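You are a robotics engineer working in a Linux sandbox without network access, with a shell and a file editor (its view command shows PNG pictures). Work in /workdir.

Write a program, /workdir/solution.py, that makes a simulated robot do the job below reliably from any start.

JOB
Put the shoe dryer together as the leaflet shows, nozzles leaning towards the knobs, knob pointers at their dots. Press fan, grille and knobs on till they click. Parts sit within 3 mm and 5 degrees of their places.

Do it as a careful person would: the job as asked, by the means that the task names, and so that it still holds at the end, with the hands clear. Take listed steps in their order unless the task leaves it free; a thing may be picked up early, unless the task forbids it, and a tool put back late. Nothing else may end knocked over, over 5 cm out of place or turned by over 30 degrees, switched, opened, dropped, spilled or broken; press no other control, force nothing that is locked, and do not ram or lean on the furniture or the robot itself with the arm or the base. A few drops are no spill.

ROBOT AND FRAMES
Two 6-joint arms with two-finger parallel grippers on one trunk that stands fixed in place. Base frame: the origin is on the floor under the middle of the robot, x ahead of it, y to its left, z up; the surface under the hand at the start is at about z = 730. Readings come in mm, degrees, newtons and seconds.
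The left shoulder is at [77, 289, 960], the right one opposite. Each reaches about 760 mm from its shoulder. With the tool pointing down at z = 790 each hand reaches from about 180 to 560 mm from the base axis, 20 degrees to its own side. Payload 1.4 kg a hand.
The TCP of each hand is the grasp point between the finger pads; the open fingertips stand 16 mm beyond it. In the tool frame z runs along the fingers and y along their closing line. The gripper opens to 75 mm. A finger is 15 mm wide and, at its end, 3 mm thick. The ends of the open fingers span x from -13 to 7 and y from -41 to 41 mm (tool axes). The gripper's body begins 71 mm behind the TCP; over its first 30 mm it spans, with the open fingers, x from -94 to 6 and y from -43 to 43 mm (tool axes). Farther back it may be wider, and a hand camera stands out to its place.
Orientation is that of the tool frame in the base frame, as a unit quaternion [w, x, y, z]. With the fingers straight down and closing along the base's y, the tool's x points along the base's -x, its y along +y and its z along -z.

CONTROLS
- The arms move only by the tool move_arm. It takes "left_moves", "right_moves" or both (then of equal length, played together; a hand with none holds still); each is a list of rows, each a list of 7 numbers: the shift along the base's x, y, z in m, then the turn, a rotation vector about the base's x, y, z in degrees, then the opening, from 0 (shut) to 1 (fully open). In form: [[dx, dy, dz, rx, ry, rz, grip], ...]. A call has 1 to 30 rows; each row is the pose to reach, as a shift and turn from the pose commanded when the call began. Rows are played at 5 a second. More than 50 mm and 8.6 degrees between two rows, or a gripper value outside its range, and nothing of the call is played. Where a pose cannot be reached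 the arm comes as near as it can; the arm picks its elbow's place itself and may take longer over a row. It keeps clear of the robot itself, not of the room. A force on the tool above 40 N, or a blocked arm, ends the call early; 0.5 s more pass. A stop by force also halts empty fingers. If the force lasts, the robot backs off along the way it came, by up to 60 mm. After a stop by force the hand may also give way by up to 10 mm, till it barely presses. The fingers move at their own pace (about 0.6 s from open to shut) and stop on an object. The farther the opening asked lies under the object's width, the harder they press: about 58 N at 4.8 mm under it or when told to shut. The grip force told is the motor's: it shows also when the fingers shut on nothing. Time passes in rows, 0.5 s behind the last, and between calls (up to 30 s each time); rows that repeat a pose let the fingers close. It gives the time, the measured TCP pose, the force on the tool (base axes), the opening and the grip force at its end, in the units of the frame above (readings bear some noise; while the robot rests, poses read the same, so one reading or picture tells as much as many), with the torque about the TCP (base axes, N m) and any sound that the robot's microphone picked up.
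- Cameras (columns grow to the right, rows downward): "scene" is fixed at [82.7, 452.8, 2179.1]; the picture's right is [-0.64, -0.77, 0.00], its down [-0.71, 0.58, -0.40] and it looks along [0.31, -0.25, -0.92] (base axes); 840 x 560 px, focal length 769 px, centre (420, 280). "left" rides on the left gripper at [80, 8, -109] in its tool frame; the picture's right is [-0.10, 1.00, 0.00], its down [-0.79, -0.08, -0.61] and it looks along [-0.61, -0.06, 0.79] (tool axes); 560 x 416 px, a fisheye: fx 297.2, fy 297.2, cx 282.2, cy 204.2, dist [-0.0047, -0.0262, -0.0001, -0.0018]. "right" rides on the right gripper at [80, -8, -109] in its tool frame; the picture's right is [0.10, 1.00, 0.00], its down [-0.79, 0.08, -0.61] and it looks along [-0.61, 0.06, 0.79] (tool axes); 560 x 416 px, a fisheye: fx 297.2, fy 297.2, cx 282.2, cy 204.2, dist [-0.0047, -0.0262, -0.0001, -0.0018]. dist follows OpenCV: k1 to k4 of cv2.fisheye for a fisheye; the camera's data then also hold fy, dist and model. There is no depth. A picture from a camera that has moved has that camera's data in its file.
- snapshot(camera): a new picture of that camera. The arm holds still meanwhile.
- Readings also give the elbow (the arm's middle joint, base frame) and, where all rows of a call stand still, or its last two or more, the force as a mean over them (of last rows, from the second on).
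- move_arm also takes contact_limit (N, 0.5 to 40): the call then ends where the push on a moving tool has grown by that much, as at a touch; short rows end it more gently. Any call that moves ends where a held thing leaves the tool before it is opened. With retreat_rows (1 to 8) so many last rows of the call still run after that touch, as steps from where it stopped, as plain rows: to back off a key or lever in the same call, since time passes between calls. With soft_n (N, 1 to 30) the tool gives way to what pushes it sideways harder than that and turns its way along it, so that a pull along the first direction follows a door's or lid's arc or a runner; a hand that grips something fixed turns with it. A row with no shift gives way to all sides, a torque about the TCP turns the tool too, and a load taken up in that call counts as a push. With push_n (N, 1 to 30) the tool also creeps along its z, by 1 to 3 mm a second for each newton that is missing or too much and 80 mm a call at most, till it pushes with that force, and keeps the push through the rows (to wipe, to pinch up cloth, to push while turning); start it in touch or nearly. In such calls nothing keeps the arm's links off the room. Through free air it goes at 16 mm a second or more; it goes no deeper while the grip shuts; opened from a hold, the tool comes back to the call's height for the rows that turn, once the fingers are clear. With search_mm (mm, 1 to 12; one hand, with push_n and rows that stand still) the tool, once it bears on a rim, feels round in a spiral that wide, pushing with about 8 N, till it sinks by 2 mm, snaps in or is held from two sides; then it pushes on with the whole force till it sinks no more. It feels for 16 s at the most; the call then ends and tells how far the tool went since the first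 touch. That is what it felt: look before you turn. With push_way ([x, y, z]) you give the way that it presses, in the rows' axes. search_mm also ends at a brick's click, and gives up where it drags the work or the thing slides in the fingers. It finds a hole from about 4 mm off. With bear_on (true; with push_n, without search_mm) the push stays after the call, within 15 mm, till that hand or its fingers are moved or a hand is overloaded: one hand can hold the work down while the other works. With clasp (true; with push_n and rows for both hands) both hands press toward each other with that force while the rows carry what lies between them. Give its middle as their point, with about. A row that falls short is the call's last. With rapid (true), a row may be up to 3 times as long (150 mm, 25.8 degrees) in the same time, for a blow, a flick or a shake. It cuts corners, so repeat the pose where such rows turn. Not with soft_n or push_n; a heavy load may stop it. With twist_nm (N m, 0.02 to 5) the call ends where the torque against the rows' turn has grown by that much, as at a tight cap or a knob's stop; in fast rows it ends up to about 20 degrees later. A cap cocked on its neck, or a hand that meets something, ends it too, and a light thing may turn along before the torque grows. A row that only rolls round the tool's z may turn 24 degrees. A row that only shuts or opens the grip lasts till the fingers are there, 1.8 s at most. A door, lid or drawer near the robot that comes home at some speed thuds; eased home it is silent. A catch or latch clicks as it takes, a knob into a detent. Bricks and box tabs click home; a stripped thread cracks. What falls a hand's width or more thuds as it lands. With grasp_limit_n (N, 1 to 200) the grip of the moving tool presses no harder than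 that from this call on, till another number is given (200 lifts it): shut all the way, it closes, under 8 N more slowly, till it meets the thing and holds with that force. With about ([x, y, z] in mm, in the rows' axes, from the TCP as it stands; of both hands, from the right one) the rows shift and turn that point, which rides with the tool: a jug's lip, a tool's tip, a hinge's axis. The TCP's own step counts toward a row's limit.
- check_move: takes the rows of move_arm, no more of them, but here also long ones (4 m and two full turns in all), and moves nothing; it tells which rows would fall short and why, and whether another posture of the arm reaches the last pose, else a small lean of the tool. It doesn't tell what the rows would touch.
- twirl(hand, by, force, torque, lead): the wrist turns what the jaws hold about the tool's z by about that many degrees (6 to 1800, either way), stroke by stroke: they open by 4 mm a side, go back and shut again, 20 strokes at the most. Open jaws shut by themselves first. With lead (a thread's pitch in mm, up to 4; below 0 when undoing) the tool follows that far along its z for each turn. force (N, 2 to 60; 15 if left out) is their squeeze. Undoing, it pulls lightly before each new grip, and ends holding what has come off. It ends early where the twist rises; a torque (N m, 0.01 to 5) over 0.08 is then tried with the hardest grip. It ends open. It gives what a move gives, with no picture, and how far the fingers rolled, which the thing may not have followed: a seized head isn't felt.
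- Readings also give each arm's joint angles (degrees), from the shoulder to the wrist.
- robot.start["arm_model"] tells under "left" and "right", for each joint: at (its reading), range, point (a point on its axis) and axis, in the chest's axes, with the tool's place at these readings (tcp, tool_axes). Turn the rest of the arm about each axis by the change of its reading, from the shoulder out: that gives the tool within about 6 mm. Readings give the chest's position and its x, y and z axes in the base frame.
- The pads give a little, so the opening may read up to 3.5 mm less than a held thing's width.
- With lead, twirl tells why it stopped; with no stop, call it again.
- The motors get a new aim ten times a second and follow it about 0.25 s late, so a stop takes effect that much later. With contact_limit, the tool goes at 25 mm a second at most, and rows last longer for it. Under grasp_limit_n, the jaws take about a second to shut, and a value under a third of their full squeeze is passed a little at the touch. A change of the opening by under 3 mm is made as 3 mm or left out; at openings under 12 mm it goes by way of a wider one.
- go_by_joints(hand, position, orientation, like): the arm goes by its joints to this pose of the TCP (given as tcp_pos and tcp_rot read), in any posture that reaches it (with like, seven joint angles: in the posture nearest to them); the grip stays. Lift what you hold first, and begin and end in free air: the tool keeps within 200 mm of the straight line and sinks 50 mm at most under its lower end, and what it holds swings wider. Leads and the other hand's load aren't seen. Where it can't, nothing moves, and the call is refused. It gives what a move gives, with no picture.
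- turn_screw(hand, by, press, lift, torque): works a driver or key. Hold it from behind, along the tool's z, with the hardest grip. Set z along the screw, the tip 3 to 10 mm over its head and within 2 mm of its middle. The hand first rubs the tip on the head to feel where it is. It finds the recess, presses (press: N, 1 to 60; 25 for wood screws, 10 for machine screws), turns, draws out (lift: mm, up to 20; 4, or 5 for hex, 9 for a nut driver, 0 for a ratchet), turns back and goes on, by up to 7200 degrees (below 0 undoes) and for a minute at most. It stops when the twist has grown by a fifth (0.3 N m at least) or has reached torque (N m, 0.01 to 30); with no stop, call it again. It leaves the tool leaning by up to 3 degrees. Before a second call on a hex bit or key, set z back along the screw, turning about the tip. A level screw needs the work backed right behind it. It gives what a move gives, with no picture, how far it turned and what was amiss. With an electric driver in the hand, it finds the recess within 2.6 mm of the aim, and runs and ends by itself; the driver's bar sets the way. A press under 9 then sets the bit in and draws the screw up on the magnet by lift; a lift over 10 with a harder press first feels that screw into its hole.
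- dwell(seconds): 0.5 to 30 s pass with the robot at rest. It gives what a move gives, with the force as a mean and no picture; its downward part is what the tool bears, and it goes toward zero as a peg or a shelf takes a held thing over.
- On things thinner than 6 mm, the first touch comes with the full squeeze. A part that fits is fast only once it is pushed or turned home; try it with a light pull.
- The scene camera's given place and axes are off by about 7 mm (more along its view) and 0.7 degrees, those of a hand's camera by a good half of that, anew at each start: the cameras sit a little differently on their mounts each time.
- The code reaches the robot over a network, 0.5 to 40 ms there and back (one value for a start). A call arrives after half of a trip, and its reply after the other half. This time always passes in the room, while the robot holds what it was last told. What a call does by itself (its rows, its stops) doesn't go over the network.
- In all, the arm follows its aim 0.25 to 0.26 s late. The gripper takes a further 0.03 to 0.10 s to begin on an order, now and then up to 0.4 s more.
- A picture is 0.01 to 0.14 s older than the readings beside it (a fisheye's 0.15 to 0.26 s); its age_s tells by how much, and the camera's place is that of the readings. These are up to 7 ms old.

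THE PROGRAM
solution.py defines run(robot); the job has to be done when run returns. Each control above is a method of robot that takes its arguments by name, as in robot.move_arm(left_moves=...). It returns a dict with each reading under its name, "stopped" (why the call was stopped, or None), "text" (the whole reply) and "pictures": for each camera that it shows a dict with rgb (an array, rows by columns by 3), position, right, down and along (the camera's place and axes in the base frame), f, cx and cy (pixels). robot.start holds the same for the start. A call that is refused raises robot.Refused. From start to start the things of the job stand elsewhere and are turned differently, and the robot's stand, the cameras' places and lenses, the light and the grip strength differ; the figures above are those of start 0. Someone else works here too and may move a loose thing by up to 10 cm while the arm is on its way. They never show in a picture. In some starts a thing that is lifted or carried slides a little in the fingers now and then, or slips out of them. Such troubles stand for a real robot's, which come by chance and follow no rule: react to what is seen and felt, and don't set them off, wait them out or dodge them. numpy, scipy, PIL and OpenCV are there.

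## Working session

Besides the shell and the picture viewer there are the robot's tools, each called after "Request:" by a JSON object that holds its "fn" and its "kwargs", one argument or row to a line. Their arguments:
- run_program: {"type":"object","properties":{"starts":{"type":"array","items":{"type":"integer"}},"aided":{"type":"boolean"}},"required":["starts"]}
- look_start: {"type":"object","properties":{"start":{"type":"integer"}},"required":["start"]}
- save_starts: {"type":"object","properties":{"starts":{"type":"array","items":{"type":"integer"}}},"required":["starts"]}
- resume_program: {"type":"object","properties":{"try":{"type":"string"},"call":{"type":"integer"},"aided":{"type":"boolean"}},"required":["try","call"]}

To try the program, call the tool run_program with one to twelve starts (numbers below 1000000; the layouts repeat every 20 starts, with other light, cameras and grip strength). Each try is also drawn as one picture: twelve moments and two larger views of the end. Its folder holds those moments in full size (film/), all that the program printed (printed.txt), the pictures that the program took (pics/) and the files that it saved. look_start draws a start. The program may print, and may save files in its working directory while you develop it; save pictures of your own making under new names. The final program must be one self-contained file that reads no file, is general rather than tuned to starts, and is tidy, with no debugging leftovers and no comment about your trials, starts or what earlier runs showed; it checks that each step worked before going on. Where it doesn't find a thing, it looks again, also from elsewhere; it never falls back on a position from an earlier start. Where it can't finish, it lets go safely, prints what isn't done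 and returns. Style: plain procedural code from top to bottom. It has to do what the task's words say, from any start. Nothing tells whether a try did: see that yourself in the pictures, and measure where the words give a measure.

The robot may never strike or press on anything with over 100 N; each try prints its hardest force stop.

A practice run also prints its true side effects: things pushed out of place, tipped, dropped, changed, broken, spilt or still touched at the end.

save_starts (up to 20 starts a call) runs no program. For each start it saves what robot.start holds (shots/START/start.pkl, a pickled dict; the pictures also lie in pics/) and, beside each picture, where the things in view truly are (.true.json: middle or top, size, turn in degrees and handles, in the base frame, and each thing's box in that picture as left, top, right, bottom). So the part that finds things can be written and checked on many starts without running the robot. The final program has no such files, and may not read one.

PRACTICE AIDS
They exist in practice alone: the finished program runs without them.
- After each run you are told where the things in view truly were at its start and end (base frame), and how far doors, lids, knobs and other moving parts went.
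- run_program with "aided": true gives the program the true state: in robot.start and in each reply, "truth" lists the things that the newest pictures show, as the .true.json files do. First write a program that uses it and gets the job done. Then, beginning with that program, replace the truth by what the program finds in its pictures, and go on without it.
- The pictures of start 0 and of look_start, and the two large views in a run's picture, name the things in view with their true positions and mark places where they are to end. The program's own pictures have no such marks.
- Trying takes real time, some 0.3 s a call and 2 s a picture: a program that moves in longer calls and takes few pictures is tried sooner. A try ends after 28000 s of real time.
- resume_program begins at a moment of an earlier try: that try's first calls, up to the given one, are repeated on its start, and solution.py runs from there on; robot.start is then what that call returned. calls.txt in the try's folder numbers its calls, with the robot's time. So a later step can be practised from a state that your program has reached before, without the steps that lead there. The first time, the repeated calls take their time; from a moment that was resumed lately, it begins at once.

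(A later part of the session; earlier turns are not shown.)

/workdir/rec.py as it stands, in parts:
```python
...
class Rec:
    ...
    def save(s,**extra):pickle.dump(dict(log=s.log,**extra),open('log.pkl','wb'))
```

Request:
{"fn": "run_program", "kwargs": {
  "starts": [162,182,172,131,133,134]
}}

```text
start 162: the program ran to its end; ended at 2307 s after 1051 calls; force stops 0; side effects: none; picture: runs/040_start162/film.png
truly, at the start (base frame, mm): long duct middle [452.0, 417.0, 744.0], turned 5.0 degrees; dryer nozzle middle [598.0, -280.0, 754.0], turned -89.0 degrees; long duct middle [574.0, 31.0, 744.0], turned 40.0 degrees; dryer nozzle middle [475.0, -399.0, 786.0], turned -90.0 degrees; long duct middle [542.0, -6.0, 781.0], turned 146.0 degrees; dryer nozzle middle [403.0, -338.0, 784.0], turned -75.0 degrees; long duct middle [280.0, 429.0, 744.0], turned 179.0 degrees; dryer nozzle middle [325.0, -378.0, 784.0], turned 175.0 degrees; short duct middle [276.0, -12.0, 780.0], turned -70.0 degrees; charcoal cartridge middle [261.0, 243.0, 763.0], turned -71.0 degrees; short duct middle [345.0, 211.0, 780.0], turned -58.0 degrees; charcoal cartridge middle [520.0, 127.0, 763.0], turned 20.0 degrees; dust filter middle [229.0, -399.0, 748.0], turned -97.0 degrees; heat knob middle [213.0, -5.0, 750.0], turned 149.0 degrees; timer knob middle [216.0, -90.0, 750.0], turned -160.0 degrees; fan wheel middle [247.0, -218.0, 753.0], turned -141.0 degrees
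truly, at the end (base frame, mm): long duct middle [448.0, -157.0, 832.0], turned -90.0 degrees; dryer nozzle middle [435.0, 39.0, 969.0], turned -89.0 degrees; long duct middle [350.0, 39.0, 832.0], turned 90.0 degrees; dryer nozzle middle [434.0, -157.0, 969.0], turned -90.0 degrees; long duct middle [448.0, 39.0, 832.0], turned 91.0 degrees; dryer nozzle middle [337.0, 39.0, 909.0], turned -90.0 degrees; long duct middle [350.0, -157.0, 832.0], turned 90.0 degrees; dryer nozzle middle [336.0, -157.0, 909.0], turned -91.0 degrees; short duct middle [447.0, -158.0, 905.0], turned -90.0 degrees; charcoal cartridge middle [416.0, -1.0, 793.0], turned -90.0 degrees; short duct middle [448.0, 39.0, 905.0], turned -89.0 degrees; charcoal cartridge middle [416.0, -116.0, 793.0], turned -90.0 degrees; dust filter middle [419.0, -59.0, 796.0], turned 80.0 degrees; heat knob middle [342.0, -27.0, 808.0], turned -89.0 degrees; timer knob middle [342.0, -91.0, 808.0], turned -89.0 degrees; fan grille middle [420.0, -59.0, 808.0], turned -167.0 degrees
The shoe dryer is put together.

start 182: the program ran to its end; ended at 1900 s after 1005 calls; force stops 0; side effects: none; picture: runs/040_start182/film.png
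truly, at the start (base frame, mm): long duct middle [452.0, 417.0, 744.0], turned 5.0 degrees; dryer nozzle middle [598.0, -280.0, 754.0], turned -89.0 degrees; long duct middle [574.0, 31.0, 744.0], turned 40.0 degrees; dryer nozzle middle [475.0, -399.0, 786.0], turned -90.0 degrees; long duct middle [542.0, -6.0, 781.0], turned 146.0 degrees; dryer nozzle middle [403.0, -338.0, 784.0], turned -75.0 degrees; long duct middle [280.0, 429.0, 744.0], turned 179.0 degrees; dryer nozzle middle [325.0, -378.0, 784.0], turned 175.0 degrees; short duct middle [276.0, -12.0, 780.0], turned -70.0 degrees; charcoal cartridge middle [261.0, 243.0, 763.0], turned -71.0 degrees; short duct middle [345.0, 211.0, 780.0], turned -58.0 degrees; charcoal cartridge middle [520.0, 127.0, 763.0], turned 20.0 degrees; dust filter middle [229.0, -399.0, 748.0], turned -97.0 degrees; heat knob middle [213.0, -5.0, 750.0], turned 149.0 degrees; timer knob middle [216.0, -90.0, 750.0], turned -160.0 degrees; fan wheel middle [247.0, -218.0, 753.0], turned -141.0 degrees
truly, at the end (base frame, mm): long duct middle [448.0, -157.0, 832.0], turned -90.0 degrees; dryer nozzle middle [435.0, 39.0, 969.0], turned -87.0 degrees; long duct middle [350.0, 39.0, 832.0], turned 90.0 degrees; dryer nozzle middle [433.0, -157.0, 969.0], turned -90.0 degrees; long duct middle [448.0, 39.0, 832.0], turned 91.0 degrees; dryer nozzle middle [337.0, 39.0, 909.0], turned -90.0 degrees; long duct middle [350.0, -157.0, 832.0], turned 90.0 degrees; dryer nozzle middle [337.0, -157.0, 909.0], turned -90.0 degrees; short duct middle [447.0, -157.0, 905.0], turned -90.0 degrees; charcoal cartridge middle [416.0, -1.0, 793.0], turned -90.0 degrees; short duct middle [448.0, 39.0, 905.0], turned -87.0 degrees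; charcoal cartridge middle [416.0, -117.0, 793.0], turned -90.0 degrees; dust filter middle [420.0, -59.0, 796.0], turned 81.0 degrees; heat knob middle [342.0, -27.0, 808.0], turned -90.0 degrees; timer knob middle [342.0, -91.0, 808.0], turned -91.0 degrees; fan grille middle [420.0, -59.0, 808.0], turned -161.0 degrees
The shoe dryer is put together.

start 172: the program ran to its end; ended at 2186 s after 1048 calls; force stops 0; side effects: none; picture: runs/040_start172/film.png
truly, at the start (base frame, mm): long duct middle [559.0, 275.0, 782.0], turned 75.0 degrees; dryer nozzle middle [723.0, -249.0, 773.0], turned 86.0 degrees; long duct middle [594.0, 204.0, 769.0], turned 147.0 degrees; dryer nozzle middle [795.0, -377.0, 754.0], turned -124.0 degrees; long duct middle [720.0, -14.0, 781.0], turned -113.0 degrees; dryer nozzle middle [564.0, -247.0, 786.0], turned -1.0 degrees; long duct middle [494.0, 424.0, 748.0], turned -126.0 degrees; dryer nozzle middle [527.0, -356.0, 784.0], turned 29.0 degrees; short duct middle [735.0, 39.0, 744.0], turned -103.0 degrees; charcoal cartridge middle [494.0, 248.0, 763.0], turned -93.0 degrees; short duct middle [753.0, 167.0, 744.0], turned 47.0 degrees; charcoal cartridge middle [389.0, 208.0, 763.0], turned -70.0 degrees; dust filter middle [368.0, -427.0, 748.0], turned 43.0 degrees; heat knob middle [393.0, 29.0, 750.0], turned 83.0 degrees; timer knob middle [416.0, -143.0, 750.0], turned -2.0 degrees; fan wheel middle [410.0, -217.0, 753.0], turned 161.0 degrees
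truly, at the end (base frame, mm): long duct middle [500.0, 39.0, 832.0], turned -90.0 degrees; dryer nozzle middle [487.0, -295.0, 752.0], turned -16.0 degrees; long duct middle [598.0, -156.0, 832.0], turned 90.0 degrees; dryer nozzle middle [795.0, -377.0, 754.0], turned -124.0 degrees; long duct middle [500.0, -157.0, 832.0], turned -91.0 degrees; dryer nozzle middle [564.0, -247.0, 786.0], turned -1.0 degrees; long duct middle [598.0, 39.0, 832.0], turned 90.0 degrees; dryer nozzle middle [527.0, -356.0, 784.0], turned 29.0 degrees; short duct middle [746.0, 121.0, 748.0], turned -103.0 degrees; charcoal cartridge middle [566.0, -117.0, 793.0], turned 90.0 degrees; short duct middle [597.0, 39.0, 905.0], turned 90.0 degrees; charcoal cartridge middle [566.0, 0.0, 793.0], turned -90.0 degrees; dust filter middle [569.0, -59.0, 796.0], turned 141.0 degrees; heat knob middle [492.0, -27.0, 808.0], turned -90.0 degrees; timer knob middle [492.0, -91.0, 808.0], turned -90.0 degrees; fan grille middle [570.0, -59.0, 808.0], turned -178.0 degrees
Not fitted: short duct, nozzle

start 131: the program ran to its end; ended at 1536 s after 872 calls; force stops 0; side effects: none; picture: runs/040_start131/film.png
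truly, at the start (base frame, mm): long duct middle [607.0, 347.0, 781.0], turned 168.0 degrees; dryer nozzle middle [631.0, -131.0, 741.0], turned 68.0 degrees; long duct middle [267.0, 129.0, 792.0], turned 169.0 degrees; dryer nozzle middle [607.0, -329.0, 773.0], turned 113.0 degrees; long duct middle [652.0, 145.0, 744.0], turned -94.0 degrees; dryer nozzle middle [430.0, -224.0, 786.0], turned -90.0 degrees; long duct middle [280.0, 340.0, 792.0], turned -76.0 degrees; dryer nozzle middle [404.0, -338.0, 785.0], turned -2.0 degrees; short duct middle [443.0, 261.0, 782.0], turned -90.0 degrees; charcoal cartridge middle [415.0, 301.0, 763.0], turned -100.0 degrees; short duct middle [488.0, 241.0, 781.0], turned -10.0 degrees; charcoal cartridge middle [279.0, 175.0, 763.0], turned -98.0 degrees; dust filter middle [291.0, -311.0, 748.0], turned 0.0 degrees; heat knob middle [258.0, 60.0, 750.0], turned 119.0 degrees; timer knob middle [289.0, -24.0, 750.0], turned -60.0 degrees; fan wheel middle [275.0, -174.0, 753.0], turned -176.0 degrees
truly, at the end (base frame, mm): long duct middle [498.0, 90.0, 832.0], turned 90.0 degrees; dryer nozzle middle [386.0, 90.0, 909.0], turned -90.0 degrees; long duct middle [400.0, -107.0, 832.0], turned 90.0 degrees; dryer nozzle middle [484.0, 90.0, 969.0], turned -90.0 degrees; long duct middle [498.0, -107.0, 832.0], turned -90.0 degrees; dryer nozzle middle [483.0, -107.0, 969.0], turned -90.0 degrees; long duct middle [400.0, 90.0, 832.0], turned -90.0 degrees; dryer nozzle middle [387.0, -107.0, 909.0], turned -90.0 degrees; short duct middle [497.0, -108.0, 905.0], turned -90.0 degrees; charcoal cartridge middle [466.0, 49.0, 793.0], turned 90.0 degrees; short duct middle [497.0, 90.0, 905.0], turned -90.0 degrees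; charcoal cartridge middle [466.0, -67.0, 793.0], turned -91.0 degrees; dust filter middle [470.0, -9.0, 796.0], turned -38.0 degrees; heat knob middle [392.0, 23.0, 808.0], turned -92.0 degrees; timer knob middle [392.0, -41.0, 808.0], turned -90.0 degrees; fan grille middle [470.0, -9.0, 808.0], turned -153.0 degrees
The shoe dryer is put together.

start 133: the program ran to its end; ended at 1530 s after 868 calls; force stops 0; side effects: none; picture: runs/040_start133/film.png
truly, at the start (base frame, mm): long duct middle [627.0, 292.0, 744.0], turned -115.0 degrees; dryer nozzle middle [615.0, -136.0, 773.0], turned 99.0 degrees; long duct middle [560.0, 220.0, 793.0], turned 136.0 degrees; dryer nozzle middle [668.0, -398.0, 741.0], turned 38.0 degrees; long duct middle [401.0, 202.0, 793.0], turned 154.0 degrees; dryer nozzle middle [429.0, -224.0, 786.0], turned -90.0 degrees; long duct middle [370.0, 472.0, 748.0], turned -76.0 degrees; dryer nozzle middle [403.0, -292.0, 784.0], turned -175.0 degrees; short duct middle [258.0, 271.0, 780.0], turned -94.0 degrees; charcoal cartridge middle [323.0, 362.0, 763.0], turned -63.0 degrees; short duct middle [482.0, 203.0, 780.0], turned -104.0 degrees; charcoal cartridge middle [437.0, 152.0, 763.0], turned -83.0 degrees; dust filter middle [295.0, -380.0, 748.0], turned -152.0 degrees; heat knob middle [284.0, 113.0, 750.0], turned -39.0 degrees; timer knob middle [261.0, -37.0, 750.0], turned 116.0 degrees; fan wheel middle [309.0, -179.0, 753.0], turned 42.0 degrees
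truly, at the end (base frame, mm): long duct middle [498.0, -107.0, 832.0], turned -90.0 degrees; dryer nozzle middle [387.0, 89.0, 909.0], turned -90.0 degrees; long duct middle [498.0, 89.0, 832.0], turned 90.0 degrees; dryer nozzle middle [484.0, 89.0, 969.0], turned -92.0 degrees; long duct middle [400.0, 89.0, 832.0], turned 90.0 degrees; dryer nozzle middle [386.0, -107.0, 909.0], turned -90.0 degrees; long duct middle [400.0, -107.0, 832.0], turned -90.0 degrees; dryer nozzle middle [485.0, -107.0, 969.0], turned -89.0 degrees; short duct middle [498.0, -107.0, 905.0], turned -89.0 degrees; charcoal cartridge middle [466.0, -67.0, 793.0], turned -90.0 degrees; short duct middle [498.0, 89.0, 905.0], turned -91.0 degrees; charcoal cartridge middle [466.0, 49.0, 793.0], turned -91.0 degrees; dust filter middle [470.0, -9.0, 796.0], turned 169.0 degrees; heat knob middle [392.0, 23.0, 808.0], turned -92.0 degrees; timer knob middle [392.0, -41.0, 808.0], turned -91.0 degrees; fan grille middle [470.0, -9.0, 808.0], turned -156.0 degrees
The shoe dryer is put together.

start 134: the program ran to its end; ended at 2104 s after 1158 calls; force stops 0; side effects: none; picture: runs/040_start134/film.png
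truly, at the start (base frame, mm): long duct middle [635.0, 430.0, 781.0], turned -91.0 degrees; dryer nozzle middle [647.0, -97.0, 773.0], turned 165.0 degrees; long duct middle [672.0, 341.0, 760.0], turned 147.0 degrees; dryer nozzle middle [663.0, -258.0, 773.0], turned 30.0 degrees; long duct middle [618.0, 212.0, 792.0], turned -179.0 degrees; dryer nozzle middle [545.0, -138.0, 784.0], turned 75.0 degrees; long duct middle [437.0, 529.0, 744.0], turned -151.0 degrees; dryer nozzle middle [476.0, -232.0, 784.0], turned -38.0 degrees; short duct middle [661.0, 159.0, 753.0], turned 175.0 degrees; charcoal cartridge middle [342.0, 422.0, 763.0], turned 1.0 degrees; short duct middle [493.0, 236.0, 782.0], turned -90.0 degrees; charcoal cartridge middle [370.0, 94.0, 763.0], turned 55.0 degrees; dust filter middle [396.0, -329.0, 748.0], turned 160.0 degrees; heat knob middle [322.0, 102.0, 750.0], turned 28.0 degrees; timer knob middle [369.0, 33.0, 750.0], turned -111.0 degrees; fan wheel middle [297.0, -151.0, 752.0], turned 179.0 degrees
truly, at the end (base frame, mm): long duct middle [548.0, 139.0, 832.0], turned -90.0 degrees; dryer nozzle middle [535.0, -56.0, 969.0], turned -94.0 degrees; long duct middle [450.0, -57.0, 832.0], turned -90.0 degrees; dryer nozzle middle [535.0, 140.0, 969.0], turned -92.0 degrees; long duct middle [450.0, 139.0, 832.0], turned 90.0 degrees; dryer nozzle middle [436.0, 140.0, 909.0], turned -90.0 degrees; long duct middle [548.0, -57.0, 832.0], turned 89.0 degrees; dryer nozzle middle [437.0, -57.0, 909.0], turned -90.0 degrees; short duct middle [548.0, -57.0, 905.0], turned -93.0 degrees; charcoal cartridge middle [516.0, 99.0, 793.0], turned -90.0 degrees; short duct middle [548.0, 139.0, 905.0], turned -92.0 degrees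; charcoal cartridge middle [516.0, -17.0, 793.0], turned 90.0 degrees; dust filter middle [520.0, 42.0, 796.0], turned -133.0 degrees; heat knob middle [442.0, 73.0, 808.0], turned -89.0 degrees; timer knob middle [442.0, 9.0, 808.0], turned -91.0 degrees; fan grille middle [520.0, 41.0, 808.0], turned -159.0 degrees
The shoe dryer is put together.
```

```bash
cd /workdir; ls runs | tail -20; cat runs/040_start172/printed.txt | head -80; cmp solution.py tmp/built_040.py && echo same
```

```text
037_start123
037_start140
038_start121
038_start124
038_start125
038_start126
038_start127
038_start132
039_start128
039_start129
039_start130
039_start142
039_start152
039_start160
040_start131
040_start133
040_start134
040_start162
040_start172
040_start182
Not fitted: short duct, nozzle
same
```

View /workdir/runs/040_start172/film.png

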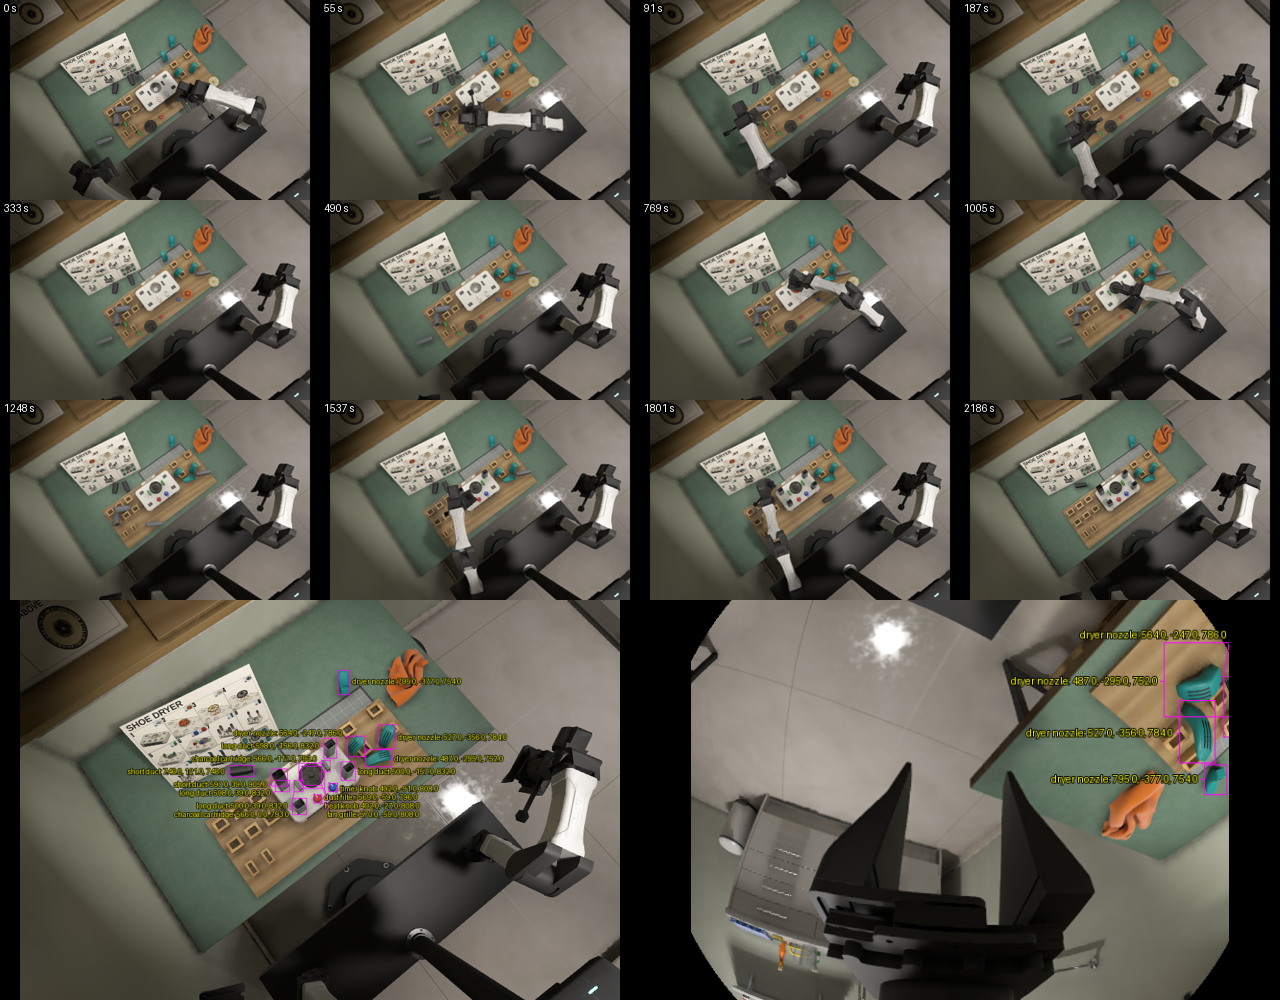

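```bash
cd /workdir; ls runs/040_start172; ls runs/040_start172/pics | wc -l; cat t90.py; awk '{print substr($0,1,150)}' runs/040_start172/calls.txt | sed -n 1,200p
```

```text
calls.txt
film
film.png
pics
printed.txt
solution.py
592
"""montage of a run's own pictures: run first last [columns]"""
from PIL import Image,ImageDraw
import glob,os,sys
run,a,b=sys.argv[1],int(sys.argv[2]),int(sys.argv[3]);c=int(sys.argv[4]) if len(sys.argv)>4 else 5
F=sorted(glob.glob(f'/workdir/runs/{run}/pics/*.png'),key=lambda f:int(os.path.basename(f).split('_')[0]))
F=[f for f in F if a<=int(os.path.basename(f).split('_')[0])<=b]
w=1500//c;h=w*416//560
W=Image.new('RGB',(w*c,h*-(-len(F)//c)))
for k,f in enumerate(F):
    im=Image.open(f).resize((w,h));ImageDraw.Draw(im).text((4,4),os.path.basename(f),fill=(255,255,0));W.paste(im,(k%c*w,k//c*h))
W.save('/workdir/tmp/v.png')
1 3.0 s move_arm
2 6.3 s move_arm
3 10.6 s move_arm
4 10.6 s snapshot
5 13.5 s move_arm
6 13.5 s snapshot
7 16.9 s move_arm
8 16.9 s snapshot
9 22.8 s move_arm
10 22.8 s snapshot
11 25.1 s move_arm
12 25.1 s snapshot
13 27.1 s move_arm
14 27.1 s snapshot
15 29.6 s move_arm
16 29.6 s snapshot
17 36.6 s move_arm
18 40.1 s move_arm
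19 40.1 s snapshot
20 42.4 s move_arm
21 42.4 s snapshot
22 44.6 s move_arm
23 44.7 s snapshot
24 49.9 s move_arm
25 49.9 s snapshot
26 52.1 s move_arm
27 52.1 s snapshot
28 55.4 s move_arm
29 55.4 s snapshot
30 57.6 s move_arm
31 57.6 s snapshot
32 59.3 s move_arm
33 60.9 s move_arm
34 67.5 s move_arm
35 68.3 s move_arm
36 71.2 s move_arm
37 71.2 s snapshot
38 73.8 s move_arm
39 73.8 s snapshot
40 76.0 s move_arm
41 76.0 s snapshot
42 79.8 s move_arm
43 79.8 s snapshot
44 82.0 s move_arm
45 82.0 s snapshot
46 85.4 s move_arm
47 85.4 s snapshot
48 88.0 s move_arm
49 88.0 s snapshot
50 90.8 s move_arm
51 90.8 s snapshot
52 92.5 s move_arm
53 92.5 s snapshot
54 94.9 s move_arm
55 94.9 s snapshot
56 101.1 s move_arm
57 106.5 s move_arm
58 106.5 s snapshot
59 108.5 s move_arm
60 108.5 s snapshot
61 111.7 s move_arm
62 111.7 s snapshot
63 113.8 s move_arm
64 113.8 s snapshot
65 116.0 s move_arm
66 116.0 s snapshot
67 118.4 s move_arm
68 118.4 s snapshot
69 122.0 s move_arm
70 122.0 s snapshot
71 125.8 s move_arm
72 125.8 s snapshot
73 128.8 s move_arm
74 128.8 s snapshot
75 132.0 s move_arm
76 132.0 s snapshot
77 136.4 s move_arm
78 136.4 s snapshot
79 141.0 s move_arm
80 141.0 s snapshot
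81 176.1 s move_arm
82 180.5 s move_arm
83 180.5 s snapshot
84 184.2 s move_arm
85 184.2 s snapshot
86 187.5 s move_arm
87 187.5 s snapshot
88 189.9 s move_arm
89 189.9 s snapshot
90 193.9 s move_arm
91 193.9 s snapshot
92 197.2 s move_arm
93 197.2 s snapshot
94 199.4 s move_arm
95 199.4 s snapshot
96 202.6 s move_arm
97 202.6 s snapshot
98 208.7 s move_arm
99 211.8 s move_arm
100 211.8 s snapshot
101 214.0 s move_arm
102 214.0 s snapshot
103 216.7 s move_arm
104 216.7 s snapshot
105 219.5 s move_arm
106 219.5 s snapshot
107 222.7 s move_arm
108 222.7 s snapshot
109 225.3 s move_arm
110 225.3 s snapshot
111 228.7 s move_arm
112 228.7 s snapshot
113 231.8 s move_arm
114 231.8 s snapshot
115 248.8 s move_arm
116 252.3 s move_arm
117 252.3 s snapshot
118 253.9 s move_arm
119 255.4 s move_arm
120 256.9 s move_arm
121 258.4 s move_arm
122 260.4 s move_arm
123 260.4 s snapshot
124 270.4 s move_arm
125 273.1 s move_arm
126 273.1 s snapshot
127 275.6 s move_arm
128 277.1 s move_arm
129 278.6 s move_arm
130 280.1 s move_arm
131 281.6 s move_arm
132 281.6 s snapshot
133 283.5 s move_arm
134 285.1 s move_arm
135 286.6 s move_arm
136 288.1 s move_arm
137 289.4 s move_arm
138 290.7 s move_arm
139 291.8 s move_arm
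140 293.0 s move_arm
141 294.7 s move_arm
142 294.7 s snapshot
143 297.9 s move_arm
144 297.9 s snapshot
145 301.6 s move_arm
146 301.6 s snapshot
147 332.6 s move_arm
148 333.5 s move_arm
149 340.1 s move_arm
150 340.1 s snapshot
151 342.1 s move_arm
152 347.8 s move_arm
153 349.7 s move_arm
154 351.3 s move_arm
155 351.3 s snapshot
156 353.5 s move_arm
157 353.5 s snapshot
158 360.1 s move_arm
159 360.8 s move_arm
160 360.8 s snapshot
161 363.6 s move_arm
162 363.6 s snapshot
163 366.6 s move_arm
164 366.6 s snapshot
165 384.8 s move_arm
166 385.9 s move_arm
167 390.4 s move_arm
168 390.5 s snapshot
169 391.8 s move_arm
170 393.3 s move_arm
171 394.9 s move_arm
172 396.4 s move_arm
173 397.9 s move_arm
174 399.5 s move_arm
175 401.6 s move_arm
176 401.6 s snapshot
177 408.4 s move_arm
178 408.4 s snapshot
179 410.6 s move_arm
180 412.1 s move_arm
181 413.7 s move_arm
182 415.2 s move_arm
183 415.2 s snapshot
184 417.1 s move_arm
185 418.6 s move_arm
186 420.1 s move_arm
187 421.7 s move_arm
188 423.0 s move_arm
189 424.3 s move_arm
190 425.4 s move_arm
191 426.6 s move_arm
192 428.3 s move_arm
193 428.3 s snapshot
194 432.4 s move_arm
195 432.4 s snapshot
196 435.4 s move_arm
197 435.4 s snapshot
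198 438.7 s move_arm
199 438.7 s snapshot
200 443.5 s move_arm
```

```bash
cd /workdir; python3 t90.py 040_start172 113 220 7; ls runs/040_start172/film; wc -l solution.py src/*.py; grep -n "^def " solution.py | sed -n 1,400p | awk -F'def ' '{printf "%s%s | ", $1, $2}' | cut -c1-9000
```

```text
00_0s.png
01_55s.png
02_91s.png
03_187s.png
04_333s.png
05_490s.png
06_769s.png
07_1005s.png
08_1248s.png
09_1537s.png
10_1801s.png
11_2186s.png
  2533 solution.py
    99 src/m01_geometry.py
   101 src/m02_camera.py
   124 src/m03_kit.py
   262 src/m04_arm.py
   120 src/m05_shapes.py
   263 src/m06_travel.py
   402 src/m07_seeing.py
   445 src/m08_planning.py
   284 src/m09_finding.py
   281 src/m10_handling.py
   181 src/m11_job.py
  5095 total
22:rot(axis, degrees): | 31:shift(x=0.0, y=0.0, z=0.0): | 37:frame(axes, origin): | 43:unit(vectors): | 47:carry(pose, points): | 53:nudge(pose, step): | 59:gap(start, end): | 65:angle_between(a, b): | 69:solid(x, y, half_x, half_y, bottom, top, corner=0.0): | 74:moved(pose, solids): | 78:distance_to(body, points): | 87:hidden(eye, points, solids, grow=0.0): | 109:project(view, points): | 119:sample(image, pixels): | 128:fill_hull(image, pixels, value=1): | 133:open_area(view, tool, width): | 152:finger_edges(width): | 162:edge_geometry(view, points, tangents): | 171:best_peak(strength, offsets, preference): | 181:motion_rows(points, slopes, pivot): | 186:robust_step(rows, offsets, scale, prior, prior_step): | 196:spread(mm, degrees): | 217:rectangle_edge(middle, half, z, count, brighter_outside): | 228:circle_edge(middle, radius, count, brighter_outside): | 234:kit_edges(): | 263:around(solids, point): | 270:match_top(view): | 293:fit_camera(view, reaches, screens, edges=KIT_EDGES, prior=spread(15, 4)): | 314:find_base(view, random): |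 344:links(side, joints): | 354:tool_pose(arm, joints): | 359:solve_joints(side, poses): | 376:joints_for(arm, poses): | 381:joint_room(arm, poses): | 387:note_readings(world, reply): | 402:tool_now(arm): | 407:joints_near(arm, poses): | 412:camera_pose(picture): | 417:set_calibration(arm, values): | 427:new_world(robot): | 442:calibrate(arm): | 456:find_fingers(arm, views): | 474:play(world, arm, joint_path, go_on=False): | 493:follow(world, arm, waypoints, pace=1.0): | 510:is_touching(arm): | 515:settle(world, arm, pose, way=UP, within=0.5): | 536:straight(world, arm, pose, step=10.0): | 545:leaning(arm, joints, force, point): | 552:set_opening(world, arm, opening): | 557:take_view(world, arm): | 570:anchor(arm, view, reaches, screens): | 597:ring(half_x, half_y, corner, z, count=16): | 604:along_edges(starts, ends, *normals): | 614:convex_edges(rings): | 626:box_creases(half_x, half_y, corner, bottom, top): | 636:skin(rings): | 647:new_shape(hue, rings, solids, marks=np.zeros((0, 12))): | 660:duct_shape(length): | 670:nozzle_shape(): | 681:round_shape(hue, outline): | 718:gripper_spheres(opening): | 731:sphere_clearance(poses, spheres, solids, enough=40): | 744:arm_clearance(arm, joints, spheres, solids, enough=40): | 752:robot_shelf(arm): | 757:parking(arm): | 761:loose_solids(world, without=()): | 770:parked_solids(arm): | 776:obstacles(world, arm, without=()): | 781:load_spheres(arm): | 790:level_routes(arm, start, goal): | 801:drop_risk(arm, route): | 810:lowered(arm, route, is_free, random): | 825:travel(world, arm, goal, margins=(14, 7)): | 861:park(world, arm): | 866:use_arm(world, arm): | 872:viewpoints(world, arm, targets, distances, count): | 884:choose_views(world, arms, points, distances, count, earlier=(), without=()): | 911:in_short_order(choices): | 921:look(world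, arm): | 934:look_from(world, choices): | 943:find_kit(world, arm): | 978:corners_of(body): | 983:covered_by(view, solids): | 991:board_colours(view): | 998:label_hues(view, tint, papers, on_base=False): | 1030:hues_at(view, points, screens): | 1040:count_votes(views, points, screens): | 1048:support(votes, hue): | 1055:climb(score, poses, spreads, random, tries=120): | 1068:find_leaflet(views, random): | 1092:edge_evidence(view, shape, pose, reach, screens): | 1126:fit_shape(views, shape, pose, reaches, screens, prior, expected): | 1140:look_alikes(kind): | 1155:showing(views, point): | 1162:solids_near(solids, point, radius): | 1166:wrong_shade(views, shape, pose): | 1175:match(views, kind, pose, screens, reaches=(5, 4, 3, 2, 1.5), prior=spread(10, 15), expected=None): | 1186:judge(views, kind, pose, screens, reaches=(5, 4, 3, 2, 1.5)): | 1199:best_of(findings): | 1203:pointer_slant(view, pose): | 1218:pointer_turn(views, kind, pose): | 1246:vents_are_low(views, pose): | 1261:read_marks(views, part, trust=1.0): | 1272:settled(kind, pose): | 1283:best_reading(views, guesses, screens, random): | 1302:search_field(field, corner, kind, seed, random): | 1322:find_parts(views, wanted, region, known, random): | 1378:grasps_at(seat, yaws, pitches, depths): | 1384:post_grasps(floor, top): | 1394:stem_grasps(seats, depths=(-3, 9), yaws=range(0, 360, 90), pitches=ALL_ROUND): | 1398:finger_contact(points, grasp): | 1415:hidden_share(points, grasp, width): | 1426:nozzle_costs(table): | 1433:grasp_table(kind, poses, symmetry): | 1450:all_grasps(): | 1470:is_risky(kind, skew): | 1475:gape_for(table, skew): | 1479:lift_from(pose): | 1484:grasp_costs(arm, kind, pose, solids, skew=SKEWS[0], among=True): | 1508:rough_costs(arm, kind, pose, among): | 1518:place(pose, depth=0, clicks=False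, cost=0.0, rest=None, neck=0): | 1526:leaflet_steps(): | 1541:resting_ways(kind): | 1558:set_down(kind, turn): | 1564:spare_places(kind, solids, random): | 1587:has_room(kind, spot, solids): | 1594:likeness(pose, poses): | 1600:taking_costs(world, part, skews, solids): | 1616:finishing_costs(world, kind, goal, solids): | 1629:family_least(table, costs): | 1636:cheapest_chain(table, taking, putting, finishing, barred): | 1662:plan_moves(world, part, goal, thorough, aside=False, later=(), without=()): | 1713:cost_to_take(world, part, pose, skews, more_solids=(), without=()): | 1718:tools_over(world, tips): | 1730:stays_free(part, changes, solids): | 1736:free_drags(world, part, solids): | 1753:free_swings(world, part, solids): | 1774:sliding_tool(world, part, tools, step): | 1788:plan_slide(world, part, goal, to_beat=np.inf): | 1807:safer(world, move): | 1823:screens_of(world, part): | 1827:middle_of(part): | 1831:is_over_base(part, margin=0): | 1835:missing_parts(world): | 1840:forget(world, part): | 1844:views_of_area(world, region, count, earlier=()): | 1851:views_of_part(world, part, count, earlier=()): | 1858:look_closer(world, part, views=()): | 1875:add_parts(world, views, region): | 1890:look_on_base(world): | 1899:look_for_missing(world, near=None): | 1913:find_again(world, part, views=()): | 1919:survey(world): | 1951:base_shift(world, arm): | 1966:check_base(world): | 1989:check_part(world, arm, part): | 2006:match_load(world, arm, view, in_hand, may_slip): | 2026:check_load(world, arm): | 2045:is_off(part, pose, mm=2.5, degrees=4): | 2054:check_seat(world, part, goal, views): | 2076:check_stack(world, socket): | 2095:load_pose(arm): | 2099:still_held(world, arm): | 2110:let_go(world, arm, move): | 2118:play_in_grip(move): | 2124:holds_after(move, error): | 2130:take(world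, move): | 2159:slide(world, move): | 2179:bear(world, arm, pose, force, heading=(0, 0, 0), rows=4): | 2191:ease_off(world, arm): | 2195:has_sunk(depths): | 2199:leeway(spot, sunk): | 2204:feel_in(world, arm, spot, strokes): | 2237:hover(world, arm, spot): | 2255:correct_depth(arm, higher): | 2263:insert(world, arm, spot): | 2288:set_pointer(world, arm, spot): | 2299:pressing_force(arm, spot, newtons): | 2308:press_home(world, arm, spot): | 2326:grip_anew(world, arm, spot): | 2334:put(world, move): | 2364:spare_parts(world, kind=None): | 2368:last_place(world, part): | 2372:first_of(moves): | 2376:carry_out(world, move): | 2388:deliver(world, move): | 2412:put_back(world, arm, move): | 2426:next_move(world, kind, places): | 2439:clearing_move(world, part, goal): | 2449:early_move(world, part, goal, built, gone): | 2460:fetch_early(world, steps): | 2476:move_out_of_place(world, kind, goal): | 2486:work_on(world, kind, empty): | 2505:open_steps(world): | 2511:assemble(world): | 2526:run(robot): | 
```

View /workdir/tmp/v.png

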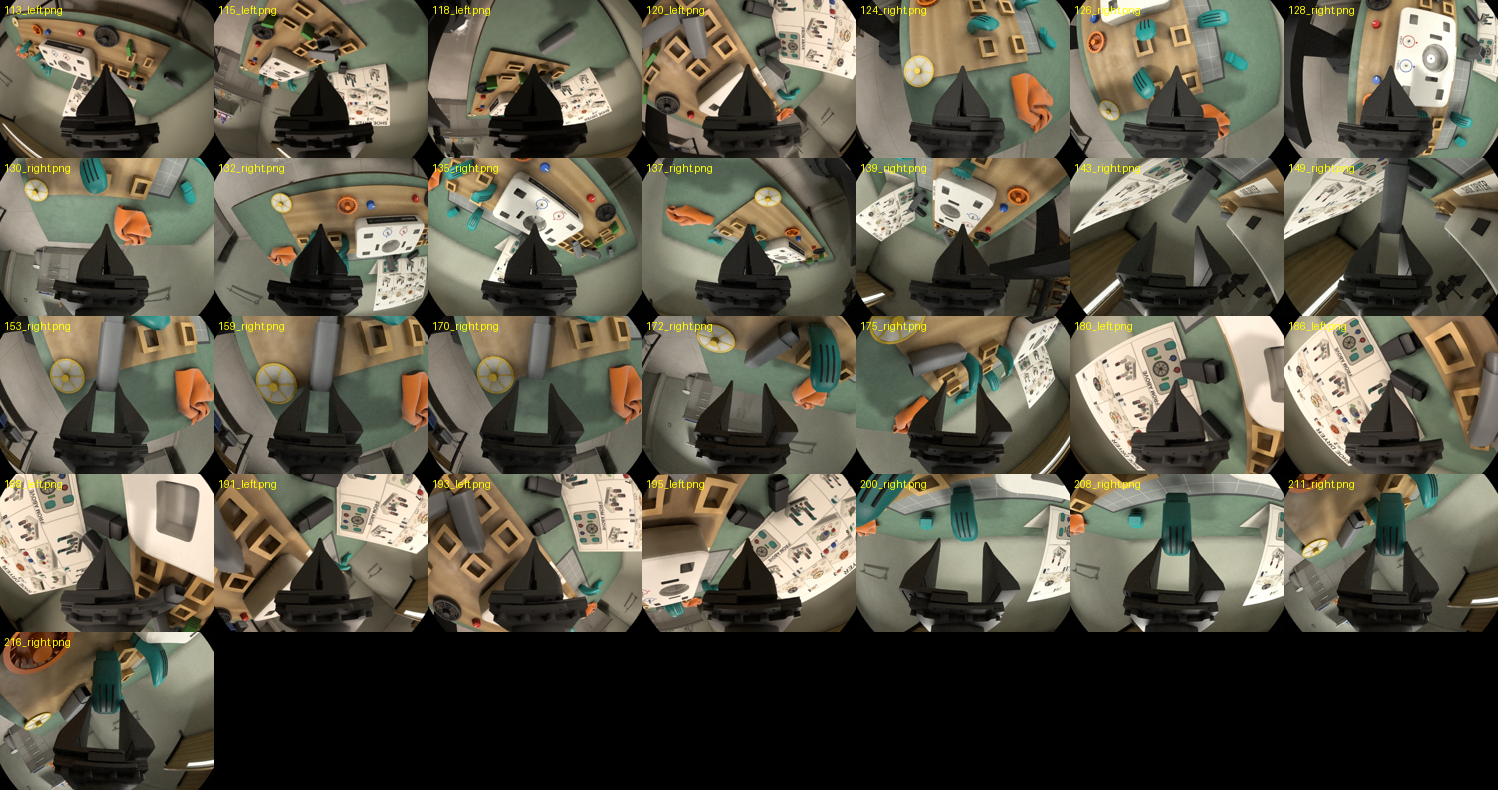

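```bash
cd /workdir; python3 - <<'E'
from PIL import Image,ImageDraw
import glob,os
F=sorted(glob.glob('runs/040_start172/film/*.png'))
W=Image.new('RGB',(1600,900))
for k,f in enumerate(F):
    im=Image.open(f);s=im.size[0]/840
    im=im.crop([int(v*s) for v in (230,150,470,330)]).resize((400,300),Image.LANCZOS)
    ImageDraw.Draw(im).text((4,4),os.path.basename(f),fill=(255,255,0));W.paste(im,(k%4*400,k//4*300))
W.save('tmp/v2.png')
E
python3 t90.py 040_start172 217 370 8
```

```text
(no output)
```

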